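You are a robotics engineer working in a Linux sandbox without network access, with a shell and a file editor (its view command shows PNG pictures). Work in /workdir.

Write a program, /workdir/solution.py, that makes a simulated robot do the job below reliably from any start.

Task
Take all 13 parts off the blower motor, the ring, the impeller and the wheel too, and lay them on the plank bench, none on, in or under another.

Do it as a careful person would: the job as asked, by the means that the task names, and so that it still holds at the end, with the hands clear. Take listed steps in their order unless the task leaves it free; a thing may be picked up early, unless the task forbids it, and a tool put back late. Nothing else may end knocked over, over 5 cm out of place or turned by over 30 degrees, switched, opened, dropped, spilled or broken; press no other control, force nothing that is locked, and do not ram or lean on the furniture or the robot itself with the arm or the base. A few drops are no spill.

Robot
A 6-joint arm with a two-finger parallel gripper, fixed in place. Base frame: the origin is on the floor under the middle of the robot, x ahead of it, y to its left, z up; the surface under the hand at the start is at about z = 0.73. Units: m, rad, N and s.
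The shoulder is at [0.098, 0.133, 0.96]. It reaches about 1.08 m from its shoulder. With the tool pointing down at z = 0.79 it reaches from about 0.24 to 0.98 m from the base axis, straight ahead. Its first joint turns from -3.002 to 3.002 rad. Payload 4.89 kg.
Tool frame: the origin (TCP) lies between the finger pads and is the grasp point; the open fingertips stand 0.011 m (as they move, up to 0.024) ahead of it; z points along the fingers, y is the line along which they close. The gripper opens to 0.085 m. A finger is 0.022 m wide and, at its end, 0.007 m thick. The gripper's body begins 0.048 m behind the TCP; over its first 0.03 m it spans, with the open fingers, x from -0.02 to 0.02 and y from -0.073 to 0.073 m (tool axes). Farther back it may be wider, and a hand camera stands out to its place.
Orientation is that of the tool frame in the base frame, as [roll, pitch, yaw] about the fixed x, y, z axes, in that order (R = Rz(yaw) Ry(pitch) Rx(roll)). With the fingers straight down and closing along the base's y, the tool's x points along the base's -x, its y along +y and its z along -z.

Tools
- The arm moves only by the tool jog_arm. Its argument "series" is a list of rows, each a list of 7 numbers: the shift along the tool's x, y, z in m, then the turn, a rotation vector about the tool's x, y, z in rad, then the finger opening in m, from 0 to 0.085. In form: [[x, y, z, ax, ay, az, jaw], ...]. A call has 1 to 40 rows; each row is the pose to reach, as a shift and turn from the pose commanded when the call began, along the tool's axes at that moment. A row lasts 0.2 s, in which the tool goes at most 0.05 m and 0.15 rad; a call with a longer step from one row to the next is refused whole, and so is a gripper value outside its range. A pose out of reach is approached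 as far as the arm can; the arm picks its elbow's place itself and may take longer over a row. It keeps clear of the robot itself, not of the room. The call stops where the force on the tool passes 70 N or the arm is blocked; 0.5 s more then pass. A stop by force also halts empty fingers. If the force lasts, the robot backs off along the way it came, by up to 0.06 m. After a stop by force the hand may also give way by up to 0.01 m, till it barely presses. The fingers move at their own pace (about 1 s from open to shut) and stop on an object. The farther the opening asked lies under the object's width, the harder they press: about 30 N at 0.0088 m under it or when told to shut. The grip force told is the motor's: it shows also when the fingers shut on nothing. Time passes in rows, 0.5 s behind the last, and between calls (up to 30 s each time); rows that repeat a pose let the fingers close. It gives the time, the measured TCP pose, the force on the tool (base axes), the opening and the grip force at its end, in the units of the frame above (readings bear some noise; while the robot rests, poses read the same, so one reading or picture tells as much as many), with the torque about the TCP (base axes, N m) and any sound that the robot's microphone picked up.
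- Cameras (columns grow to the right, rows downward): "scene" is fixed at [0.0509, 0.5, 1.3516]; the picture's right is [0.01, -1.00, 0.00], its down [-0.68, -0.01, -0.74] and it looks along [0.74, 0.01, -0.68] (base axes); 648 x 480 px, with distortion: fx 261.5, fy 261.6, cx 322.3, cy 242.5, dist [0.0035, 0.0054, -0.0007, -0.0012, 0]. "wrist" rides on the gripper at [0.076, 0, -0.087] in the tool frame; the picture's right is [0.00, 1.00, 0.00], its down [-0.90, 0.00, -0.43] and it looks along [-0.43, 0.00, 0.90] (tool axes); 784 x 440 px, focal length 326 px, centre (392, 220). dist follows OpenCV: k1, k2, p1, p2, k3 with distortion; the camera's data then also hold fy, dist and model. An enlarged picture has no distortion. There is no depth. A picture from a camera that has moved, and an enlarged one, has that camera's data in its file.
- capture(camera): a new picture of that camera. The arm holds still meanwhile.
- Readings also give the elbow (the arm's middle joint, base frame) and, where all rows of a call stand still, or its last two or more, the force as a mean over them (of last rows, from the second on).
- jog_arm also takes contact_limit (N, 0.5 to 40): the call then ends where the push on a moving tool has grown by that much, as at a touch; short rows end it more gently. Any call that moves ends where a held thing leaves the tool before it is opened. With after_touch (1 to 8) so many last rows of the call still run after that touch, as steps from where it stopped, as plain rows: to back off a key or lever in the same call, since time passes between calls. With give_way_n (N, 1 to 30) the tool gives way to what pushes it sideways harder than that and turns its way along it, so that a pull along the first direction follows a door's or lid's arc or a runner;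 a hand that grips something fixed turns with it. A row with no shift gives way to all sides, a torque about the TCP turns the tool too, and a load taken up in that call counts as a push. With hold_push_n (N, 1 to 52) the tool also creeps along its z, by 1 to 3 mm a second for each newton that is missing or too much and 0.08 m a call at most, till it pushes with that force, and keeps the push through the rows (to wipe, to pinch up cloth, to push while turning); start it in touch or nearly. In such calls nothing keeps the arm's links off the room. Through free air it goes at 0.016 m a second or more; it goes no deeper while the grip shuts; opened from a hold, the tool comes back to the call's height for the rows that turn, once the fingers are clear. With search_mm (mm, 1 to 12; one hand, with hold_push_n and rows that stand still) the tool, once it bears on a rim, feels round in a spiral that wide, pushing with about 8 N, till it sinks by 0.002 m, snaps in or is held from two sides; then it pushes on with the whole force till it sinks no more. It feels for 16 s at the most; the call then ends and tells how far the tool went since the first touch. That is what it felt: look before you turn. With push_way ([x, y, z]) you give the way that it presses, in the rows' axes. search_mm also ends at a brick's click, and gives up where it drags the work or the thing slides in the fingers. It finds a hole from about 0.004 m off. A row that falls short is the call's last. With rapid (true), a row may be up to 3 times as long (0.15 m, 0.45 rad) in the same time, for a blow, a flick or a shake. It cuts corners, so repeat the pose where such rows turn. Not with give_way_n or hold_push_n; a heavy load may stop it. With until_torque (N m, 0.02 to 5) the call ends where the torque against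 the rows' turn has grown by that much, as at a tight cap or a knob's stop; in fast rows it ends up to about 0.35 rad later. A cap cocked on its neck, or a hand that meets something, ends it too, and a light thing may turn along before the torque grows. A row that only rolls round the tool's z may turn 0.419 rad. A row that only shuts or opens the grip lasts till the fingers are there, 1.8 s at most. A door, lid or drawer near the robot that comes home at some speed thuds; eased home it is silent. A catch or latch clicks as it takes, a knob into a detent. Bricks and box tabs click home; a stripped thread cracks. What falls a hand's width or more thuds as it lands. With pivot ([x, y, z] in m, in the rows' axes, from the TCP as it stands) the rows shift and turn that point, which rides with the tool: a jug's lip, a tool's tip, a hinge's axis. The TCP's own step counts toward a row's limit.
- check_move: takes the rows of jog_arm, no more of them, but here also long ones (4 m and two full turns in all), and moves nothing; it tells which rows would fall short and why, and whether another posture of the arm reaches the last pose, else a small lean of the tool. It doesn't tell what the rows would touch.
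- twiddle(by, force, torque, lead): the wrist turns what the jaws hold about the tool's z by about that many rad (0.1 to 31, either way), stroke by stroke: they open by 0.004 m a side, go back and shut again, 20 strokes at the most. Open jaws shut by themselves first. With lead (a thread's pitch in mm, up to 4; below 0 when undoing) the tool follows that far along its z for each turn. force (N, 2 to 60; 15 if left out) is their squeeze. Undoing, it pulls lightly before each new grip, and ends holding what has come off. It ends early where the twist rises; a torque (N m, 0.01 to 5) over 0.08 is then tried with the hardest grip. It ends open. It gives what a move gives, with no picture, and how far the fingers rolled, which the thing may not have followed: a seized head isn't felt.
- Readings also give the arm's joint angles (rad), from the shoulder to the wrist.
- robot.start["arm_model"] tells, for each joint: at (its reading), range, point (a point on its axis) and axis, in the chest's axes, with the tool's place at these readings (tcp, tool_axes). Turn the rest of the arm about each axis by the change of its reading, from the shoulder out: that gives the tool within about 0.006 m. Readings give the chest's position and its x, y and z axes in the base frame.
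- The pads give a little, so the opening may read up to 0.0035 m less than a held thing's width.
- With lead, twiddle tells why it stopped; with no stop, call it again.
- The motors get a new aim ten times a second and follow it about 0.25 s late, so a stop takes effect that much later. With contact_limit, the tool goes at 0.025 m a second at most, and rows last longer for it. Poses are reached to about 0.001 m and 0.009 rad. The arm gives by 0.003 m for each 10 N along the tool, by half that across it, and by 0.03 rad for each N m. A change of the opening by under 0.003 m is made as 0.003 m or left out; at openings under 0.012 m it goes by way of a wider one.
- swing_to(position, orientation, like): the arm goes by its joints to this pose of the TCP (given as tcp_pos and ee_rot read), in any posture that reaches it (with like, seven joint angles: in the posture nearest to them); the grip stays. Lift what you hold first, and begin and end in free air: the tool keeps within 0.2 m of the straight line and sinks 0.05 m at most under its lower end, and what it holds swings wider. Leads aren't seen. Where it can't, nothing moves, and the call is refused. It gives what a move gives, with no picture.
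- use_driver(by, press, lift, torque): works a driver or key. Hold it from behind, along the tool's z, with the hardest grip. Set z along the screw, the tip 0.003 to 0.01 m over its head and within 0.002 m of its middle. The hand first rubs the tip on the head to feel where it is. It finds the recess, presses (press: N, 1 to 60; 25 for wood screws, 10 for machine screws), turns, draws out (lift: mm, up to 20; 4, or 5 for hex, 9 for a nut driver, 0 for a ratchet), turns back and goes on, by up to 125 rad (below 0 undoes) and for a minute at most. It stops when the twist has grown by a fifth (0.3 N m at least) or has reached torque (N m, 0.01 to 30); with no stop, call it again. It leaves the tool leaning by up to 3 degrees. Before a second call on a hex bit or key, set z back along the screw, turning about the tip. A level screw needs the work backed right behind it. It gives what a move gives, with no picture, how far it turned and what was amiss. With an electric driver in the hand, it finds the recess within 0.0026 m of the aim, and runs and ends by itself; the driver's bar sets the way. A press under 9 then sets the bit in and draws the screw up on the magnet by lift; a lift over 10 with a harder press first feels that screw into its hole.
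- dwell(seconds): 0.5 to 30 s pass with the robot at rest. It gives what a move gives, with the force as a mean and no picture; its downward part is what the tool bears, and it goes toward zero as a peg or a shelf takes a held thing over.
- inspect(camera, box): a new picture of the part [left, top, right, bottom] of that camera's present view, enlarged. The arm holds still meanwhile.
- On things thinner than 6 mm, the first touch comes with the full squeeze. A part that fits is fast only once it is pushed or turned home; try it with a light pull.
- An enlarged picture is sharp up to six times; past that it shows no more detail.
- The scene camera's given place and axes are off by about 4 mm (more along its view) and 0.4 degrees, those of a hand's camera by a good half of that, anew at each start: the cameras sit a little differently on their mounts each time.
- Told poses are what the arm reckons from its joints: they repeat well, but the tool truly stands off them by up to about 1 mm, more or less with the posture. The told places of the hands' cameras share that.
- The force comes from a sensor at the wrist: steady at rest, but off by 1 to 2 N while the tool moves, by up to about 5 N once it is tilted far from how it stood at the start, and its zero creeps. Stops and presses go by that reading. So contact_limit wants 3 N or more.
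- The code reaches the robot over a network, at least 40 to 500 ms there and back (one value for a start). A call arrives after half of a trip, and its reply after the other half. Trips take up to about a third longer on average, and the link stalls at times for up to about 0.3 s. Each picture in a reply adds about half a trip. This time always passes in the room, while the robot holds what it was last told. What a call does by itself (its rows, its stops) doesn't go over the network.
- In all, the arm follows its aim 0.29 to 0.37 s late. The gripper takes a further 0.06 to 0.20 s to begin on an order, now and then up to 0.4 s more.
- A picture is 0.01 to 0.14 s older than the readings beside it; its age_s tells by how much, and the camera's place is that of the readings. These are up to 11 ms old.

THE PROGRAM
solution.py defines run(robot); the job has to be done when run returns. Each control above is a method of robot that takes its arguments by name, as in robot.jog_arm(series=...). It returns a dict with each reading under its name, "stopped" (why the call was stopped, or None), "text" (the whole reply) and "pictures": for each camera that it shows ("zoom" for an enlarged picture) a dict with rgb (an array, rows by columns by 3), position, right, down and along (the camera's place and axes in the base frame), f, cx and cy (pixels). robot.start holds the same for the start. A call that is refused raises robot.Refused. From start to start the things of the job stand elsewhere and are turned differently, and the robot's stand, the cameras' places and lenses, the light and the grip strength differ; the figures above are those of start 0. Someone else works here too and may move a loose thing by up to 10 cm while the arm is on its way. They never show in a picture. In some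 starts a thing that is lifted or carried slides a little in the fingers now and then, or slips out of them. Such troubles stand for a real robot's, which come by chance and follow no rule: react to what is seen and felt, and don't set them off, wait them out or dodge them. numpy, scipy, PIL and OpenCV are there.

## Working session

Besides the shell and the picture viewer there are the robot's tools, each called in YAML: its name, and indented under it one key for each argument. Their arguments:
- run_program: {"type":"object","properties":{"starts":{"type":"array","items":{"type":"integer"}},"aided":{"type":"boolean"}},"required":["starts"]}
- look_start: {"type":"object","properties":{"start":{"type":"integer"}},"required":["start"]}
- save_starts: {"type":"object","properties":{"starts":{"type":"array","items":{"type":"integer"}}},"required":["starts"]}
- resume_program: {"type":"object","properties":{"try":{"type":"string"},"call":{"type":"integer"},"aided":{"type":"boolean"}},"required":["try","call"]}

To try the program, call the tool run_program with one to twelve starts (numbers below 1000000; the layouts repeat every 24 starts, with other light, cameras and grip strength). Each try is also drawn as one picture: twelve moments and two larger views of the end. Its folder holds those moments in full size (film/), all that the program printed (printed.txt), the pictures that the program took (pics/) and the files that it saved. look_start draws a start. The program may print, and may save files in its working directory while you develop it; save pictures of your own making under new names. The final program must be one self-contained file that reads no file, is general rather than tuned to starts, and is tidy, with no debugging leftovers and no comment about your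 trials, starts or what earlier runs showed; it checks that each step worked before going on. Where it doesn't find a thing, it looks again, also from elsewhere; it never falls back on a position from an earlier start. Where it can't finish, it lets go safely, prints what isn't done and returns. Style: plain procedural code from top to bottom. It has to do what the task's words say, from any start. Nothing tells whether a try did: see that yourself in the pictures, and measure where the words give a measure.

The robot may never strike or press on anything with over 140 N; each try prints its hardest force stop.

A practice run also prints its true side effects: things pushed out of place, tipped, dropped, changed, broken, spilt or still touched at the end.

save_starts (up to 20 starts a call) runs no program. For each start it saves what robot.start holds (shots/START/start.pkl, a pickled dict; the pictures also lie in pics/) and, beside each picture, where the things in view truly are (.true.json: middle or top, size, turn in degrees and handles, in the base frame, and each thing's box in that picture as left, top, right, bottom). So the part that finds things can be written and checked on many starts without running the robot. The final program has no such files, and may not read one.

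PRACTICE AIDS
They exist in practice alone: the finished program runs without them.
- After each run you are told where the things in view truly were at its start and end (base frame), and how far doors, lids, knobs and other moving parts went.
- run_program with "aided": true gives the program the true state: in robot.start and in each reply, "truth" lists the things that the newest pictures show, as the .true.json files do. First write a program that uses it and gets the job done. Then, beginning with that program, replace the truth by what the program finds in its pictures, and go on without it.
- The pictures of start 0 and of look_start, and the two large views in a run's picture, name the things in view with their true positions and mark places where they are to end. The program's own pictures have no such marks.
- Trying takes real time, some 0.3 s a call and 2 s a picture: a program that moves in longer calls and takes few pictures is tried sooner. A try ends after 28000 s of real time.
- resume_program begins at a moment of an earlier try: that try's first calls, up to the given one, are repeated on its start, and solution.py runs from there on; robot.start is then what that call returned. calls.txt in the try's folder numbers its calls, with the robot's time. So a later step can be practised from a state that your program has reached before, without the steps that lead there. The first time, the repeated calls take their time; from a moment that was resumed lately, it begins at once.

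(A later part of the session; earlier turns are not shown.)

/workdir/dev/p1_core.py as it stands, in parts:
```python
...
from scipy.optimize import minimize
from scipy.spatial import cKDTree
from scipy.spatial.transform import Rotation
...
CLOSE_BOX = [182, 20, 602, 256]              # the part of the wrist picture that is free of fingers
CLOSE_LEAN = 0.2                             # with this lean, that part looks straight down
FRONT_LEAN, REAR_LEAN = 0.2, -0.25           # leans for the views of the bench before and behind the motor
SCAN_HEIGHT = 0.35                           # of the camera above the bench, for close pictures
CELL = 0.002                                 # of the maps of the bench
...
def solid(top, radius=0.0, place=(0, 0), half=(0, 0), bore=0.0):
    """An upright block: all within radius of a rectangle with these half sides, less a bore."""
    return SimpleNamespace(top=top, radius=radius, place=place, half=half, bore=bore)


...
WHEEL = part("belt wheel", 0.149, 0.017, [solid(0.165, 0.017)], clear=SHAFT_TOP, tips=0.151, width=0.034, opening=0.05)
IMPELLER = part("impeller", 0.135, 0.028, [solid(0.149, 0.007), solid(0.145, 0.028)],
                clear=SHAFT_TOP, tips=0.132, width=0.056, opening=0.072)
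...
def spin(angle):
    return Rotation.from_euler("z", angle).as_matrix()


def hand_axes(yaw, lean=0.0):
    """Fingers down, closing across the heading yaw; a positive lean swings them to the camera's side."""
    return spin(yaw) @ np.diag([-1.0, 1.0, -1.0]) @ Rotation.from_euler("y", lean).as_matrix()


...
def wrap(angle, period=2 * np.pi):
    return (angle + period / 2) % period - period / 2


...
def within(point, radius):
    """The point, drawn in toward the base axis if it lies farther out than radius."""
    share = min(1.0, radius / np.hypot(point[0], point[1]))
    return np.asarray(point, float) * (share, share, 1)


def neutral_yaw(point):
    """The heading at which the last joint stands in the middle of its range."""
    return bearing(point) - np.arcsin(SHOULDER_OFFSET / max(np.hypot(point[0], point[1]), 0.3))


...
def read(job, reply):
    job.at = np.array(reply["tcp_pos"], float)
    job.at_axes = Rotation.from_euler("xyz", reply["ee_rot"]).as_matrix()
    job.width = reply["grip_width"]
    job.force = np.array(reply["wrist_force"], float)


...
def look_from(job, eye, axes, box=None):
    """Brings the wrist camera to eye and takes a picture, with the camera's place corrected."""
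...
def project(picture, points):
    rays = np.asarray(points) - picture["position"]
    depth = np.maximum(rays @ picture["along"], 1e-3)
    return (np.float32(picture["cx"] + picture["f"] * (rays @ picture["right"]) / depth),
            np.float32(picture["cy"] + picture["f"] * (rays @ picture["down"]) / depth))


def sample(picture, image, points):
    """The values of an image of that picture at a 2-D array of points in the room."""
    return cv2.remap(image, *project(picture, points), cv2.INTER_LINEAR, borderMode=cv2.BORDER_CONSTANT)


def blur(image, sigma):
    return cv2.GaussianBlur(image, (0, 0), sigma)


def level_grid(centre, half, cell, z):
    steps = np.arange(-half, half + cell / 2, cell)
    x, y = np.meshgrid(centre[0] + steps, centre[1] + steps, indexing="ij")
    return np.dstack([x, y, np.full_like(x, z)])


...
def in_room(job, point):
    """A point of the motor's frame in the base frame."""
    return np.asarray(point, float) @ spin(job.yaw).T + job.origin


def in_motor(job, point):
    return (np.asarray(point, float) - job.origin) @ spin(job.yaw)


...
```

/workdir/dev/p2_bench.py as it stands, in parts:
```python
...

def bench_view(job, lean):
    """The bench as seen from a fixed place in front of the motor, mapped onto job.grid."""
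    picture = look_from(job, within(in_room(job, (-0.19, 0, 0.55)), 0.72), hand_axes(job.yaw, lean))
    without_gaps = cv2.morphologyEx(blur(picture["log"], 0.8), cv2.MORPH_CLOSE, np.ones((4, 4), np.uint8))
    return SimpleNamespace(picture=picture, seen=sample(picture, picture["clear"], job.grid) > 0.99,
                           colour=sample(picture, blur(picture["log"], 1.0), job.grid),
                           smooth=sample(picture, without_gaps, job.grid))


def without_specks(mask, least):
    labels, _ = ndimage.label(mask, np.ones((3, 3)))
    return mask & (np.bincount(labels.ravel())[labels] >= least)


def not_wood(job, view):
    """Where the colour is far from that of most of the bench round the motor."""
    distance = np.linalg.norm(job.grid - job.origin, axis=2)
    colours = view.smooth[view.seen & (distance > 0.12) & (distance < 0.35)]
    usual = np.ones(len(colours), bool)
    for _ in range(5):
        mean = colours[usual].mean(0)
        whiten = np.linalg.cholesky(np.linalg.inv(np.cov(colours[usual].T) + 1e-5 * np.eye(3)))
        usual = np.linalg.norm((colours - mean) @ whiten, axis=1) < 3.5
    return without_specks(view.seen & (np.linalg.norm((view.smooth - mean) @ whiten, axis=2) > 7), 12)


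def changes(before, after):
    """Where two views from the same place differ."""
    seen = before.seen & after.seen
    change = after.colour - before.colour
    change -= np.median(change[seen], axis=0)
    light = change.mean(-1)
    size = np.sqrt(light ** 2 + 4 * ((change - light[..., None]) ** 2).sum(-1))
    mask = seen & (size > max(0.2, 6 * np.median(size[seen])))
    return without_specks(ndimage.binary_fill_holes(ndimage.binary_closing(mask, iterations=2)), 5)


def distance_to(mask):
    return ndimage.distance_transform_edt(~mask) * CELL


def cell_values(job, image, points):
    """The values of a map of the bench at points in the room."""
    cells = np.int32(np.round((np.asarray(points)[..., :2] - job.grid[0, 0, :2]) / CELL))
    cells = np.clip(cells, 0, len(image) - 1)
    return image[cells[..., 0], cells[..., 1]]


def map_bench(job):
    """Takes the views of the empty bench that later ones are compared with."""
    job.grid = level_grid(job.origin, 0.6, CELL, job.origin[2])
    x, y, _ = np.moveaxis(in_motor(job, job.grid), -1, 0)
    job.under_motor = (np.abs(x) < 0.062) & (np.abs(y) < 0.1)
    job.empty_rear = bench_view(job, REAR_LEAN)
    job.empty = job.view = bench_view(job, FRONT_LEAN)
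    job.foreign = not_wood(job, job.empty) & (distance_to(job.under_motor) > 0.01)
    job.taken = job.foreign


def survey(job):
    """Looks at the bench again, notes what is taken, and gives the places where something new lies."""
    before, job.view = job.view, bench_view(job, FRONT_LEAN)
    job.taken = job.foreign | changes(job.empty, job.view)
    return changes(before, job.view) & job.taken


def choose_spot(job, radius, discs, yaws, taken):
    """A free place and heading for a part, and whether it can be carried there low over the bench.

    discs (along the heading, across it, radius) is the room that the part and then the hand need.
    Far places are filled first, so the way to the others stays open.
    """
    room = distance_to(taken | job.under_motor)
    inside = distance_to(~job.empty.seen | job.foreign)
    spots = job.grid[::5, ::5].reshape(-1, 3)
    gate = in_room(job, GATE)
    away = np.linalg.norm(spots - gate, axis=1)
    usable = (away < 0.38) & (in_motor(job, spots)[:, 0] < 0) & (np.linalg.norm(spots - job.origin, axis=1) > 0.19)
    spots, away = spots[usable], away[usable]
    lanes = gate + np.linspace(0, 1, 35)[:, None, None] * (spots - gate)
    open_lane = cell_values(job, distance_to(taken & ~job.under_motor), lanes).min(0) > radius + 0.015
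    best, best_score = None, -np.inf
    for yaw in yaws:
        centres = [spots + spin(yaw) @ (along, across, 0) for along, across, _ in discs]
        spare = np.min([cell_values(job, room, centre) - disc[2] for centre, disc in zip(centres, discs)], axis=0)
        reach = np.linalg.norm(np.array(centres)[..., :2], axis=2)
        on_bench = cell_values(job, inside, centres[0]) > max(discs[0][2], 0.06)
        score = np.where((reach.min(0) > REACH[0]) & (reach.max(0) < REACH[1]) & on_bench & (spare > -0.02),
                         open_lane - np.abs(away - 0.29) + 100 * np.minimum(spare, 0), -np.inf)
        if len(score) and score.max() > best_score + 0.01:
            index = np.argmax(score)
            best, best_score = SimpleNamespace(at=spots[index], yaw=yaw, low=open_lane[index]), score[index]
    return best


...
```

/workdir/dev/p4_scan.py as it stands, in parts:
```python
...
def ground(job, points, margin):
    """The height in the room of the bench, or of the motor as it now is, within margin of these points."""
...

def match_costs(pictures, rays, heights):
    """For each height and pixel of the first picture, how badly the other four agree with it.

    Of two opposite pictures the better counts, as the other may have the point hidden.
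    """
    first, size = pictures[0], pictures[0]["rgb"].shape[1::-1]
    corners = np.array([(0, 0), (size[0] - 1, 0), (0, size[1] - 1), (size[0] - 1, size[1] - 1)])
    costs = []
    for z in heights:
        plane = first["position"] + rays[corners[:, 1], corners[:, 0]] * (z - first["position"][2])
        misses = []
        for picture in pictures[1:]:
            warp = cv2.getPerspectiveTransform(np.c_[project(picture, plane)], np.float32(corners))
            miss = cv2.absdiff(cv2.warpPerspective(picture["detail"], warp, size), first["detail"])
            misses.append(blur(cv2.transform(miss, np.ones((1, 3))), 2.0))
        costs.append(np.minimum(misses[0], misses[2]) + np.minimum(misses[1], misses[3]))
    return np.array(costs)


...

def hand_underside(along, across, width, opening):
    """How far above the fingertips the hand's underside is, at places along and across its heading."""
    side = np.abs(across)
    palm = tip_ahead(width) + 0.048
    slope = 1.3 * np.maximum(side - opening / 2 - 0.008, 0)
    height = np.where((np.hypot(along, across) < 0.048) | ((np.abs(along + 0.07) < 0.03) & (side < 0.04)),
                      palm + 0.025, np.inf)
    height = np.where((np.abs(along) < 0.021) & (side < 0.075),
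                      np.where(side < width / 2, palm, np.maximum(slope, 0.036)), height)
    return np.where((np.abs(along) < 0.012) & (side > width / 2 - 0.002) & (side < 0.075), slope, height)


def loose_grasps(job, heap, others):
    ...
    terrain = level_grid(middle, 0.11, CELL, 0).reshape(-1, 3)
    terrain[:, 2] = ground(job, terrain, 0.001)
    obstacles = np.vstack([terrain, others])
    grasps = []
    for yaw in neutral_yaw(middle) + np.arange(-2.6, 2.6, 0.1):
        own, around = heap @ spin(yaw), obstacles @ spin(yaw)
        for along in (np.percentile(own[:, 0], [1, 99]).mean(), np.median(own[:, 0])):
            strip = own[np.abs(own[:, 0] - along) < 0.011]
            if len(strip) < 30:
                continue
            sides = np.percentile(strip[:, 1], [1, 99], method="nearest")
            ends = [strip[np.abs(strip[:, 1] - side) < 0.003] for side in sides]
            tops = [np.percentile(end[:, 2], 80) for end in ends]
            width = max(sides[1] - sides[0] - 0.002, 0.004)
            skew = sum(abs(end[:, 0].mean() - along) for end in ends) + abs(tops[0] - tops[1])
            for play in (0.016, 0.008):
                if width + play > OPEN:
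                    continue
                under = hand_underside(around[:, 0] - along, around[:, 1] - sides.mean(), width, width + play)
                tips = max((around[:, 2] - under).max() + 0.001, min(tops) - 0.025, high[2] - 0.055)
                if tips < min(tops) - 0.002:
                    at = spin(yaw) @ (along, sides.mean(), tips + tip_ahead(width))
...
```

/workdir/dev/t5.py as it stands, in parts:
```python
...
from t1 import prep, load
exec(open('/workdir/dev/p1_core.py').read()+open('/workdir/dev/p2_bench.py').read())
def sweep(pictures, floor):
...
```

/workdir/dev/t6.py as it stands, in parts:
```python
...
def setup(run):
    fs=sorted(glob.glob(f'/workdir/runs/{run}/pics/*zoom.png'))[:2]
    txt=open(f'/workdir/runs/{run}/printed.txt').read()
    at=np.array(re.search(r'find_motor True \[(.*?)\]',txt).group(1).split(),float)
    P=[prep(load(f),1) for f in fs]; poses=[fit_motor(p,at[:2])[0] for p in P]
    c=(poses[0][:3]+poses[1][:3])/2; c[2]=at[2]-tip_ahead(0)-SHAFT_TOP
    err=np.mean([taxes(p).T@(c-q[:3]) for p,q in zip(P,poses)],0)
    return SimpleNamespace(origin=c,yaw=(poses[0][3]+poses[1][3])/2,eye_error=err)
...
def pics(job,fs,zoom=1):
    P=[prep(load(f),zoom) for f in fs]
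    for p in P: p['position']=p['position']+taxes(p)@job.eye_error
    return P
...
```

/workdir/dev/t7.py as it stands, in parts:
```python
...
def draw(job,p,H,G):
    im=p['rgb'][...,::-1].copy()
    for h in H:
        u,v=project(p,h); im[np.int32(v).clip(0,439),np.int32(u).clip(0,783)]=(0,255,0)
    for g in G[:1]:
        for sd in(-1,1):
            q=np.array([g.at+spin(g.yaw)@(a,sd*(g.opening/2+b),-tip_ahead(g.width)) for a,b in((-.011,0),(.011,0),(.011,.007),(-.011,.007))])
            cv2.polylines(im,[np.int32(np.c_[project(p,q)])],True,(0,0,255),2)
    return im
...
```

View /workdir/pics/a.png

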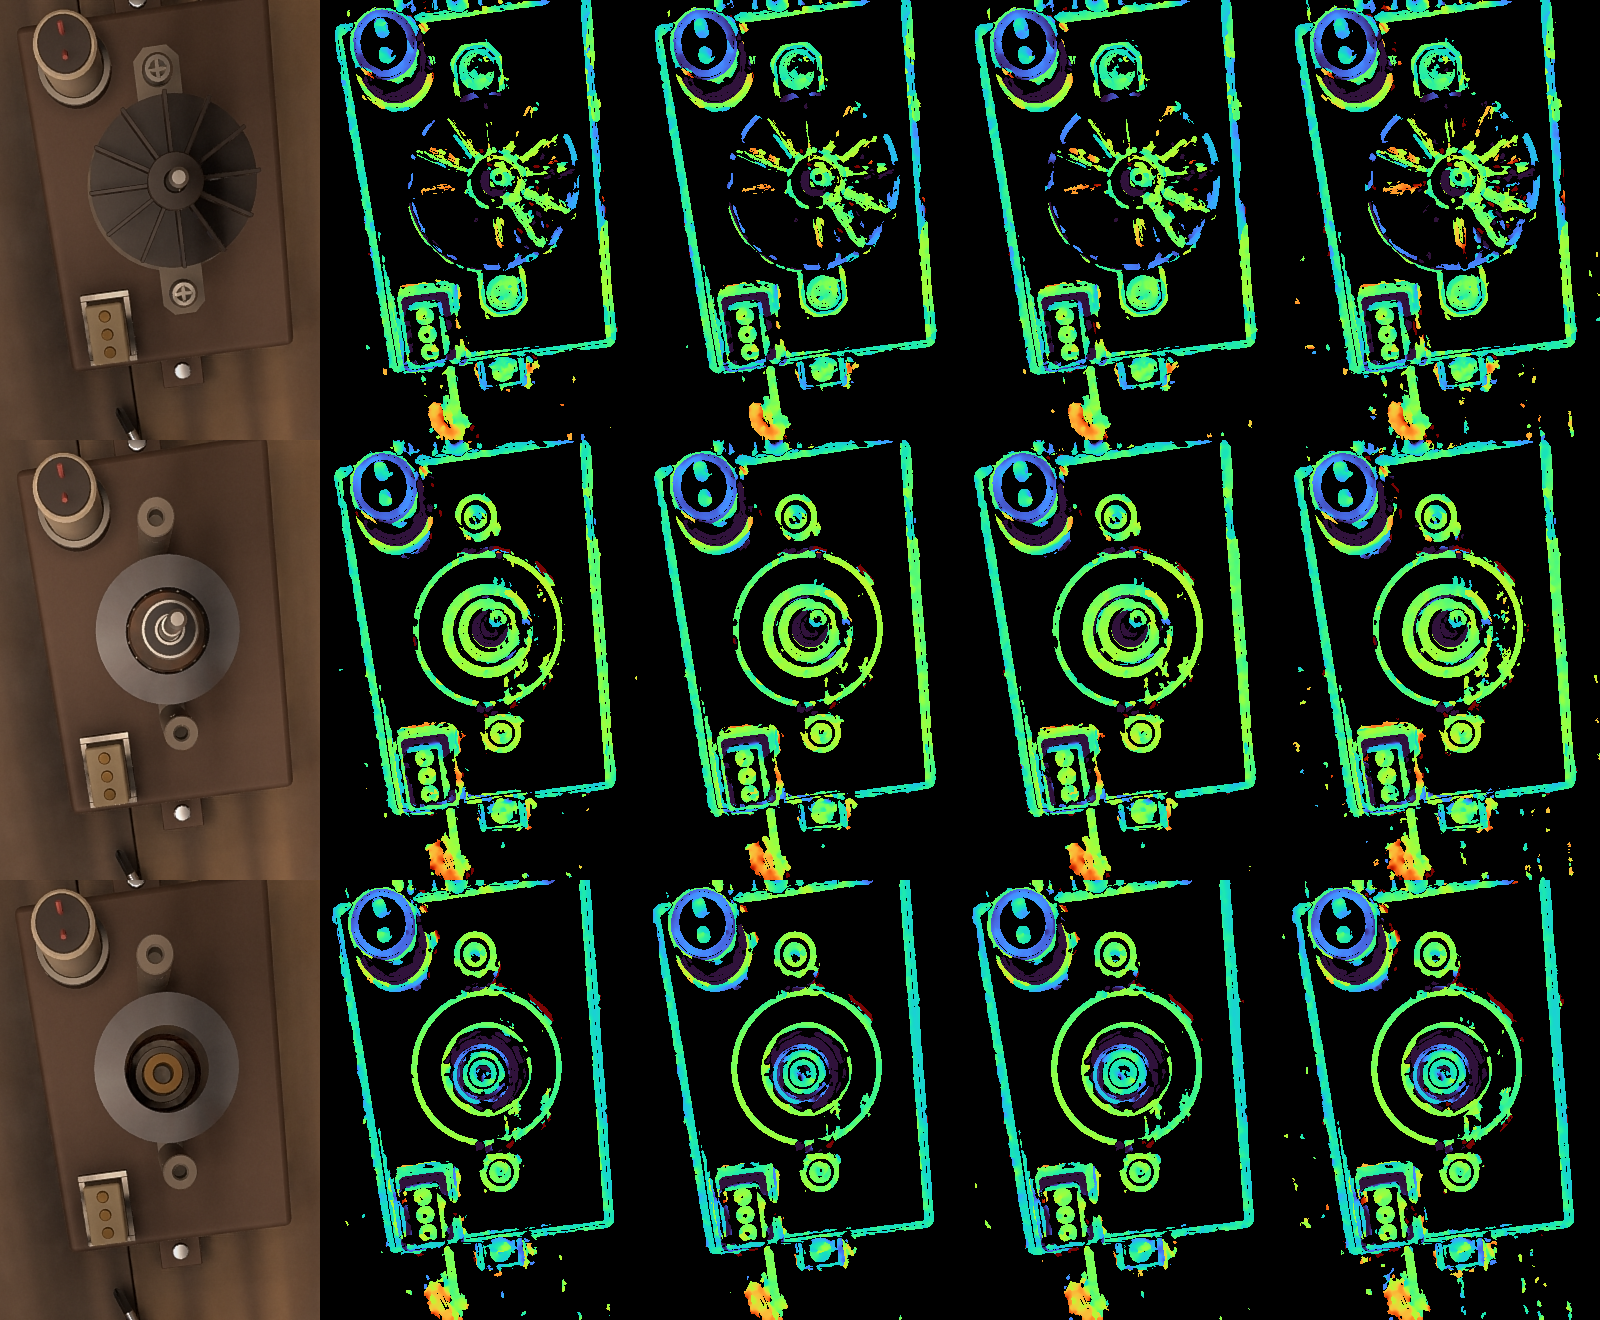

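```bash
cd /workdir; python - <<'EOF'
s=open('dev/p4_scan.py').read()
a=s.index('def match_costs'); b=s.index('def hand_underside')
s=s[:a]+'''def vivid(picture):
    light = picture["log"].mean(-1, keepdims=True)
    return light + 2 * (picture["log"] - light)


def thin_edges(picture):
    slopes = [cv2.Sobel(blur(vivid(picture), 1.3), -1, *order) for order in ((1, 0), (0, 1))]
    grain = np.percentile(np.hypot(*slopes).max(-1), 30)
    return cv2.Canny(*[np.int16(np.clip(slope / grain * 20, -9999, 9999)) for slope in slopes], 50, 75, L2gradient=True) > 0


def match_costs(pictures, rays, heights):
    """For each height and pixel of the first picture, how badly the other four agree with it.

    Of two opposite pictures the better counts, as the other may have the point hidden.
    """
    first, size = pictures[0], pictures[0]["rgb"].shape[1::-1]
    details = [blur(vivid(picture), 1.0) - blur(vivid(picture), 4.0) for picture in pictures]
    corners = np.array([(0, 0), (size[0] - 1, 0), (0, size[1] - 1), (size[0] - 1, size[1] - 1)])
    costs = []
    for z in heights:
        plane = first["position"] + rays[corners[:, 1], corners[:, 0]] * (z - first["position"][2])
        misses = []
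        for picture, detail in zip(pictures[1:], details[1:]):
            warp = cv2.getPerspectiveTransform(np.c_[project(picture, plane)], np.float32(corners))
            miss = cv2.absdiff(cv2.warpPerspective(detail, warp, size), details[0])
            misses.append(blur(cv2.transform(miss, np.ones((1, 3))), 2.0))
        costs.append(np.minimum(misses[0], misses[2]) + np.minimum(misses[1], misses[3]))
    return np.array(costs)


def edge_points(job, pictures):
    """Points in the room on the edges that the first picture shows, found by stereo with the others."""
    first = pictures[0]
    rows, columns = np.indices(first["rgb"].shape[:2])
    rays = (first["f"] * np.array(first["along"]) + (columns[..., None] - first["cx"]) * first["right"]
            + (rows[..., None] - first["cy"]) * first["down"])
    rays /= rays[..., 2:]
    heights = job.origin[2] + SCAN_HEIGHT - 1 / np.linspace(1 / (SCAN_HEIGHT + 0.012), 1 / (SCAN_HEIGHT - 0.19), 110)
    edge = thin_edges(first)
    costs = match_costs(pictures, rays, heights)
    grain, costs = np.median(costs.min(0)), costs[:, edge]
    best = np.clip(costs.argmin(0), 1, len(heights) - 2)
    below, least, above = (costs[best + step, np.arange(len(best))] for step in (-1, 0, 1))
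    level = best + np.clip((below - above) / np.maximum(2 * (below - 2 * least + above), 1e-6), -0.5, 0.5)
    rival = np.where(np.abs(np.arange(len(heights))[:, None] - best) > 4, costs, np.inf).min(0)
    z = np.interp(level, np.arange(len(heights)), heights)
    points = first["position"] + rays[edge] * (z - first["position"][2])[:, None]
    return points[rival > 1.12 * least + 0.15 * grain]


def scan(job, centre):
    """Looks down on a place from five sides, and gives the points that stand above the bench and the motor."""
    eye = within((centre[0], centre[1], job.origin[2] + SCAN_HEIGHT), 0.9)
    yaw = neutral_yaw(eye) + np.clip(wrap(job.yaw + np.pi - neutral_yaw(eye)), -2.65, 2.65)
    points = edge_points(job, [look_from(job, eye + spin(yaw) @ (x, y, 0), hand_axes(yaw, CLOSE_LEAN), CLOSE_BOX)
                               for x, y in ((0, 0), (0.04, 0), (0, 0.04), (-0.04, 0), (0, -0.04))])
    points = points[points[:, 2] > ground(job, points, 0.0025) + 0.004]
    return points[cKDTree(points).query_ball_point(points, 0.003, return_length=True) >= 6]


def heaps(job, points):
    """Sorts points into groups that lie together, the largest first."""
    pairs = cKDTree(points * (1, 1, 0.5)).query_pairs(0.018, output_type="ndarray")
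    _, labels = connected_components(coo_matrix((np.ones(len(pairs)), pairs.T), shape=(len(points),) * 2))
    groups = [points[labels == label] for label in np.unique(labels)]
    return sorted([group for group in groups if len(group) >= 12], key=len, reverse=True)


'''+s[b:]
s=s.replace("if len(strip) < 30:","if len(strip) < 12:")
open('dev/p4_scan.py','w').write(s)
s=open('dev/p1_core.py').read()
s=s.replace("from scipy.spatial import cKDTree","from scipy.sparse import coo_matrix\nfrom scipy.sparse.csgraph import connected_components\nfrom scipy.spatial import cKDTree")
open('dev/p1_core.py','w').write(s)
EOF
cd dev; sed -i 's/im\[np.int32(v).clip(0,439),np.int32(u).clip(0,783)\]/im[np.int32(v+.5).clip(0,439),np.int32(u+.5).clip(0,783)]/' t7.py; python t7.py 2>&1 | sed 's/np.float64//g' | cut -c1-230
```

```text
0 gone belt wheel 229 [(80, [-0.0378, -0.1253], (0.0093)), (78, [-0.0177, 0.0054], (0.1527)), (18, [-0.0012, -0.0188], (0.1532)), (16, [0.0128, 0.0122], (0.1537)), (14, [0.016, -0.099], (0.0089))]
0 gone impeller 1655 [(1538, [-0.0003, 0.0002], (0.1517)), (80, [-0.0378, -0.1253], (0.0093)), (14, [0.016, -0.099], (0.0089))]
     208 0.1 at [0.0007 0.0027 0.117 ] yaw -1.90 w 0.0534 o 0.0694 worth 0.0094
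1 gone impeller 85 [(49, [-0.0371, -0.1255], (0.0076)), (15, [0.0154, 0.0276], (0.1224))]
1 gone right bell screw 85 [(49, [-0.0371, -0.1255], (0.0076)), (15, [0.0154, 0.0276], (0.1224))]
2 gone right bell screw 68 [(47, [-0.0369, -0.1252], (0.0073))]
2 gone left bell screw 68 [(47, [-0.0369, -0.1252], (0.0073))]
3 gone left bell screw 91 [(64, [-0.039, -0.1262], (0.0085)), (14, [-0.0151, -0.0981], (0.0108))]
3 gone end bell 1896 [(1805, [-0.0012, 0.0], (0.1246)), (64, [-0.039, -0.1262], (0.0085)), (14, [-0.0151, -0.0981], (0.0108))]
     150 0.1 at [-0.0015 -0.0014  0.1011] yaw 0.60 w 0.0607 o 0.0767 worth 0.0094
4 gone end bell 266 [(89, [0.1768, 0.0057], (0.0065)), (77, [-0.0383, -0.122], (0.0105)), (45, [0.1664, -0.099], (0.0043)), (14, [-0.0222, -0.0606], (0.0842))]
4 gone copper wire ring 2048 [(1794, [0.0003, 0.0007], (0.109)), (89, [0.1768, 0.0057], (0.0065)), (77, [-0.0383, -0.122], (0.0105)), (45, [0.1664, -0.099], (0.0043)), (14, [-0.0222, -0.0606], (0.0842))]
     108 0.1 at [-0.0006  0.0011  0.0989] yaw 2.30 w 0.0497 o 0.0657 worth 0.0027
5 gone copper wire ring 206 [(129, [-0.0338, -0.1246], (0.0229)), (39, [0.0161, 0.0247], (0.093)), (21, [-0.0186, -0.0563], (0.051))]
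5 gone shaft bearing 577 [(371, [-0.0002, -0.0003], (0.1144)), (129, [-0.0338, -0.1246], (0.0229)), (39, [0.0161, 0.0247], (0.093)), (21, [-0.0186, -0.0563], (0.051))]
     208 0.1 at [-0.0005 -0.0007  0.096 ] yaw -1.00 w 0.0182 o 0.0342 worth 0.0146
6 gone shaft bearing 224 [(101, [-0.0389, -0.1244], (0.008)), (35, [0.0162, 0.0252], (0.0911)), (34, [-0.0312, -0.0481], (0.0445)), (15, [0.0169, -0.0999], (0.01)), (12, [-0.018, 0.0642], (0.0516))]
6 gone rotor 605 [(381, [-0.0008, 0.0015], (0.1664)), (101, [-0.0389, -0.1244], (0.008)), (35, [0.0162, 0.0252], (0.0911)), (34, [-0.0312, -0.0481], (0.0445)), (15, [0.0169, -0.0999], (0.01)), (12, [-0.018, 0.0642], (0.0516))]
7 gone rotor 2157 [(2033, [-0.1866, -0.0089], (0.0294)), (68, [-0.0387, -0.1254], (0.0091)), (36, [0.0177, 0.0243], (0.0913))]
7 gone stator 3039 [(2033, [-0.1866, -0.0089], (0.0294)), (918, [0.0003, 0.001], (0.095)), (68, [-0.0387, -0.1254], (0.0091))]
     146 0.1 at [0.0017 0.0012 0.075 ] yaw 0.70 w 0.0565 o 0.0725 worth 0.0109
8 gone stator 2180 [(2004, [-0.1853, -0.0085], (0.0304)), (122, [-0.0379, -0.1254], (0.0113)), (25, [0.0295, -0.0133], (0.048))]
8 gone burnt wire ring 3051 [(2004, [-0.1853, -0.0085], (0.0304)), (896, [0.0035, -0.0], (0.0534)), (122, [-0.0379, -0.1254], (0.0113))]
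     30 0.1 at [ 0.0005 -0.0005  0.042 ] yaw 1.70 w 0.0477 o 0.0637 worth 0.0038
```

View /workdir/pics/a.png

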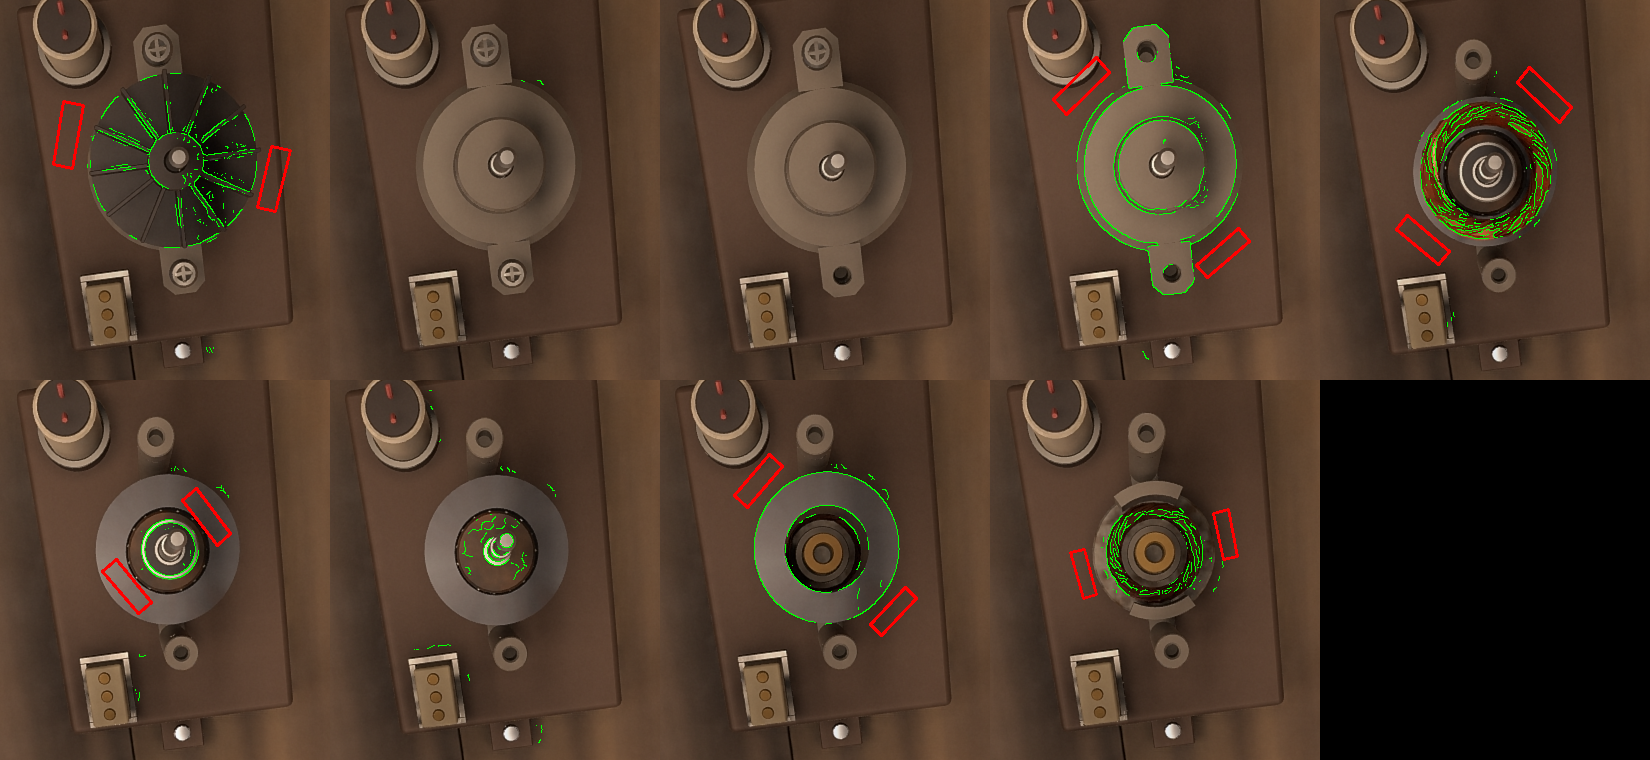

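```bash
cd /workdir; python - <<'EOF'
s=open('dev/p4_scan.py').read()
a=s.index('def thin_edges'); b=s.index('def match_costs')
s=s[:a]+'''def thin_edges(picture):
    """Edges well above the grain, less faint ones beside strong ones, which would take on their depth."""
    slopes = [cv2.Sobel(blur(vivid(picture), 1.3), -1, *order) for order in ((1, 0), (0, 1))]
    strength = np.hypot(*slopes).max(-1)
    scaled = [np.int16(np.clip(20 * slope / np.percentile(strength, 30), -9999, 9999)) for slope in slopes]
    return (cv2.Canny(*scaled, 50, 75, L2gradient=True) > 0) & (strength > 0.45 * ndimage.maximum_filter(strength, 19))


'''+s[b:]
s=s.replace("if len(group) >= 12]","if len(group) >= 20]")
open('dev/p4_scan.py','w').write(s)
s=open('dev/p1_core.py').read()
s=s.replace('[solid(0.149, 0.007), solid(0.145, 0.028)]','[solid(0.149, 0.028)]')
open('dev/p1_core.py','w').write(s)
EOF
cd dev; python t7.py 2>&1 | sed 's/np.float64//g' | cut -c1-200; cat > t9.py <<'EOF'
import sys,glob; sys.path.insert(0,'/workdir/dev')
from t6 import setup,pics
exec(''.join(open(f'/workdir/dev/{f}.py').read() for f in ('p1_core','p2_bench')))
run=sys.argv[1]; job=setup(run); F=sorted(glob.glob(f'/workdir/runs/{run}/pics/*wrist.png'))
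F=[f for f in F if pics(job,[f],0)[0]['position'][2]>1.275]; it=iter(pics(job,F,0))
look_from=lambda *a: next(it)
map_bench(job); out=[]
def vis(v,m,col,im=None):
    im=np.uint8(np.clip(np.exp(v.colour)-8,0,255)*1.3)[...,::-1].copy() if im is None else im
    im[m&~ndimage.binary_erosion(m)]=col; return im
for k in range(len(F)-2):
    fresh=survey(job); out.append(vis(job.view,fresh,(0,255,0),vis(job.view,job.taken,(255,255,0)))[90:380,120:480])
out=[out[k] for k in (0,2,6,7,8,9)]
cv2.imwrite('/workdir/pics/a.png',cv2.resize(np.vstack([np.hstack(out[:3]),np.hstack(out[3:])]),None,fx=1.5,fy=1.5))
EOF
python t9.py 015_start14
```

```text
0 gone belt wheel 54 [(49, [-0.0364, -0.1252], (0.0088))]
0 gone impeller 1166 [(1112, [-0.0004, 0.0002], (0.151)), (49, [-0.0364, -0.1252], (0.0088))]
     208 0.1 at [-5.00e-04  1.00e-04  1.17e-01] yaw -1.40 w 0.0535 o 0.0695 worth 0.0094
1 gone impeller 34 [(34, [-0.0376, -0.1258], (0.0076))]
1 gone right bell screw 34 [(34, [-0.0376, -0.1258], (0.0076))]
2 gone right bell screw 29 [(29, [-0.0372, -0.1248], (0.0074))]
2 gone left bell screw 29 [(29, [-0.0372, -0.1248], (0.0074))]
3 gone left bell screw 18 []
3 gone end bell 1466 [(1448, [-0.0012, 0.0], (0.125))]
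     147 0.1 at [-0.001  -0.0019  0.101 ] yaw -2.10 w 0.0600 o 0.0760 worth 0.0081
4 gone end bell 178 [(89, [0.1768, 0.0057], (0.0065)), (45, [0.1664, -0.099], (0.0043)), (24, [-0.0371, -0.1222], (0.0105))]
4 gone copper wire ring 1110 [(932, [0.0001, -0.0001], (0.1087)), (89, [0.1768, 0.0057], (0.0065)), (45, [0.1664, -0.099], (0.0043)), (24, [-0.0371, -0.1222], (0.0105))]
     146 0.1 at [ 0.0005 -0.      0.0987] yaw 1.20 w 0.0489 o 0.0649 worth 0.0038
5 gone copper wire ring 56 [(50, [-0.0362, -0.1248], (0.0085))]
5 gone shaft bearing 406 [(350, [-0.0001, -0.0003], (0.1144)), (50, [-0.0362, -0.1248], (0.0085))]
     208 0.1 at [-0.     -0.0006  0.096 ] yaw -1.10 w 0.0192 o 0.0352 worth 0.0145
6 gone shaft bearing 51 [(38, [-0.0375, -0.1242], (0.0079))]
6 gone rotor 220 [(169, [-0.0011, -0.0005], (0.1665)), (38, [-0.0375, -0.1242], (0.0079))]
     108 0.1 at [-0.0014 -0.0013  0.1115] yaw 2.20 w 0.0054 o 0.0214 worth -0.0061
7 gone rotor 1321 [(1296, [-0.1883, -0.0098], (0.029)), (25, [-0.0372, -0.1254], (0.0059))]
7 gone stator 2138 [(1296, [-0.1883, -0.0098], (0.029)), (817, [0.0003, 0.0002], (0.095)), (25, [-0.0372, -0.1254], (0.0059))]
     146 0.1 at [0.0018 0.0011 0.075 ] yaw 0.60 w 0.0564 o 0.0724 worth 0.0107
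8 gone stator 1351 [(1299, [-0.1873, -0.0097], (0.0299)), (52, [-0.0357, -0.1258], (0.0088))]
8 gone burnt wire ring 1623 [(1299, [-0.1873, -0.0097], (0.0299)), (272, [0.0002, 0.0007], (0.0536)), (52, [-0.0357, -0.1258], (0.0088))]
     64 0.1 at [0.0003 0.0002 0.042 ] yaw 1.20 w 0.0437 o 0.0597 worth 0.0072
```

View /workdir/pics/a.png

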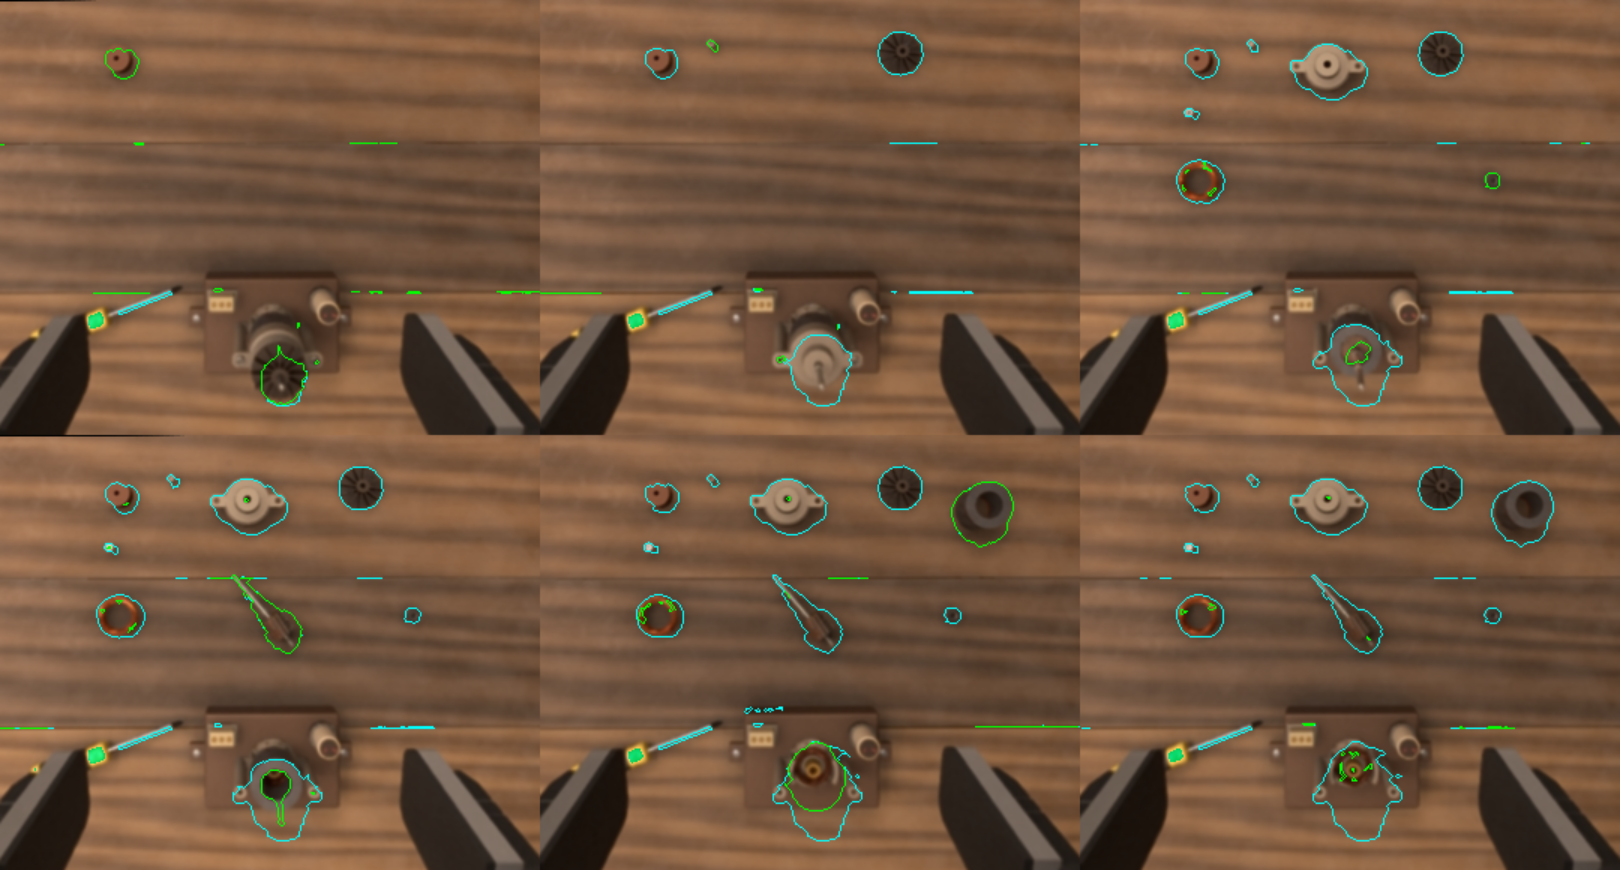

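```bash
cd /workdir; python - <<'EOF'
s=open('dev/p2_bench.py').read()
a=s.index('def bench_view'); b=s.index('def distance_to')
s=s[:a]+'''def bench_view(job, lean):
    """The bench as seen from a fixed place in front of the motor, mapped onto job.grid."""
    picture = look_from(job, within(in_room(job, (-0.19, 0, 0.55)), 0.72), hand_axes(job.yaw, lean))
    without_gaps = cv2.morphologyEx(blur(picture["log"], 0.8), cv2.MORPH_CLOSE, np.ones((4, 4), np.uint8))
    return SimpleNamespace(picture=picture, seen=sample(picture, picture["clear"], job.grid) > 0.99,
                           colour=sample(picture, without_gaps, job.grid))


def distance_to(mask):
    return ndimage.distance_transform_edt(~mask) * CELL if mask.any() else np.ones(mask.shape)


def patches(mask, least):
    """The connected patches of a mask that have at least so many cells."""
    labels, _ = ndimage.label(mask, np.ones((3, 3)))
    return [labels == label for label, size in enumerate(np.bincount(labels.ravel())) if label and size >= least]


def joined(job, masks):
    return np.any([np.zeros(job.grid.shape[:2], bool), *masks], axis=0)


def other_things(job, view):
    """Where the colour is far from that of the wood, over a stretch longer than any part: tools, the floor."""
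    distance = np.linalg.norm(job.grid - job.origin, axis=2)
    colours = view.colour[view.seen & (distance > 0.12) & (distance < 0.35)]
    usual = np.ones(len(colours), bool)
    for _ in range(5):
        mean = colours[usual].mean(0)
        whiten = np.linalg.cholesky(np.linalg.inv(np.cov(colours[usual].T) + 1e-5 * np.eye(3)))
        usual = np.linalg.norm((colours - mean) @ whiten, axis=1) < 3.5
    return joined(job, patches(view.seen & ~job.behind_motor & (np.linalg.norm((view.colour - mean) @ whiten, axis=2) > 7), 12))


def changes(job, before, after):
    """Where two views from the same place differ by more than a shift of a cell would explain."""
    seen, near = before.seen & after.seen, np.ones((3, 3), np.uint8)
    old, new = before.colour + np.median((after.colour - before.colour)[seen], axis=0), after.colour
    sizes = []
    for one, other in ((old, new), (new, old)):
        change = one - np.clip(one, cv2.erode(other, near), cv2.dilate(other, near))
        light = change.mean(-1)
        sizes.append(np.sqrt(light ** 2 + 4 * ((change - light[..., None]) ** 2).sum(-1)))
    mask = ndimage.binary_closing(seen & (np.maximum(*sizes) > 0.14), iterations=2)
    return joined(job, patches(ndimage.binary_fill_holes(mask), 8))


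'''+s[s.index('def cell_values'):]
s=s.replace('''"""Where the colour is far from that of the wood, over a stretch longer than any part: tools, the floor."""''','''"""Where the colour is far from that of most of the bench round the motor: tools, the floor."""''')
a=s.index('def map_bench'); b=s.index('def choose_spot')
s=s[:a]+'''def map_bench(job):
    """Takes the views of the bench that later ones are compared with."""
    job.grid = level_grid(job.origin, 0.6, CELL, job.origin[2])
    x, y, _ = np.moveaxis(in_motor(job, job.grid), -1, 0)
    job.under_motor = (np.abs(x) < 0.06) & (np.abs(y) < 0.085) | (np.abs(x) < 0.012) & (np.abs(y) < 0.107)
    job.behind_motor = (x > -0.066) & (x < 0.14) & (np.abs(y) < 0.11)
    job.empty_rear = bench_view(job, REAR_LEAN)
    job.empty = job.view = bench_view(job, FRONT_LEAN)
    job.foreign = job.taken = other_things(job, job.empty)


def survey(job):
    """Looks at the bench again, and notes what is taken, and what of that is new since the last look."""
    before, job.view = job.view, bench_view(job, FRONT_LEAN)
    job.taken_before, job.taken = job.taken, job.foreign | changes(job, job.empty, job.view) & ~job.behind_motor
    job.fresh = changes(job, before, job.view) & job.taken


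'''+s[b:]
open('dev/p2_bench.py','w').write(s)
s=open('dev/p4_scan.py').read()
s=s.replace("width = max(sides[1] - sides[0] - 0.002, 0.004)","width = sides[1] - sides[0] + 0.001")
open('dev/p4_scan.py','w').write(s)
EOF
cd dev; sed -i 's/fresh=survey(job);/survey(job); fresh=job.fresh; print([int(p.sum()) for p in patches(fresh,1)]);/' t9.py; python t9.py 015_start14
```

```text
[416, 9]
[731]
[49, 9]
[9, 67]
[1443, 11, 2]
[789]
[9, 9, 95, 9, 8]
[1035, 12]
[1559, 9, 8, 26, 9]
[]
```

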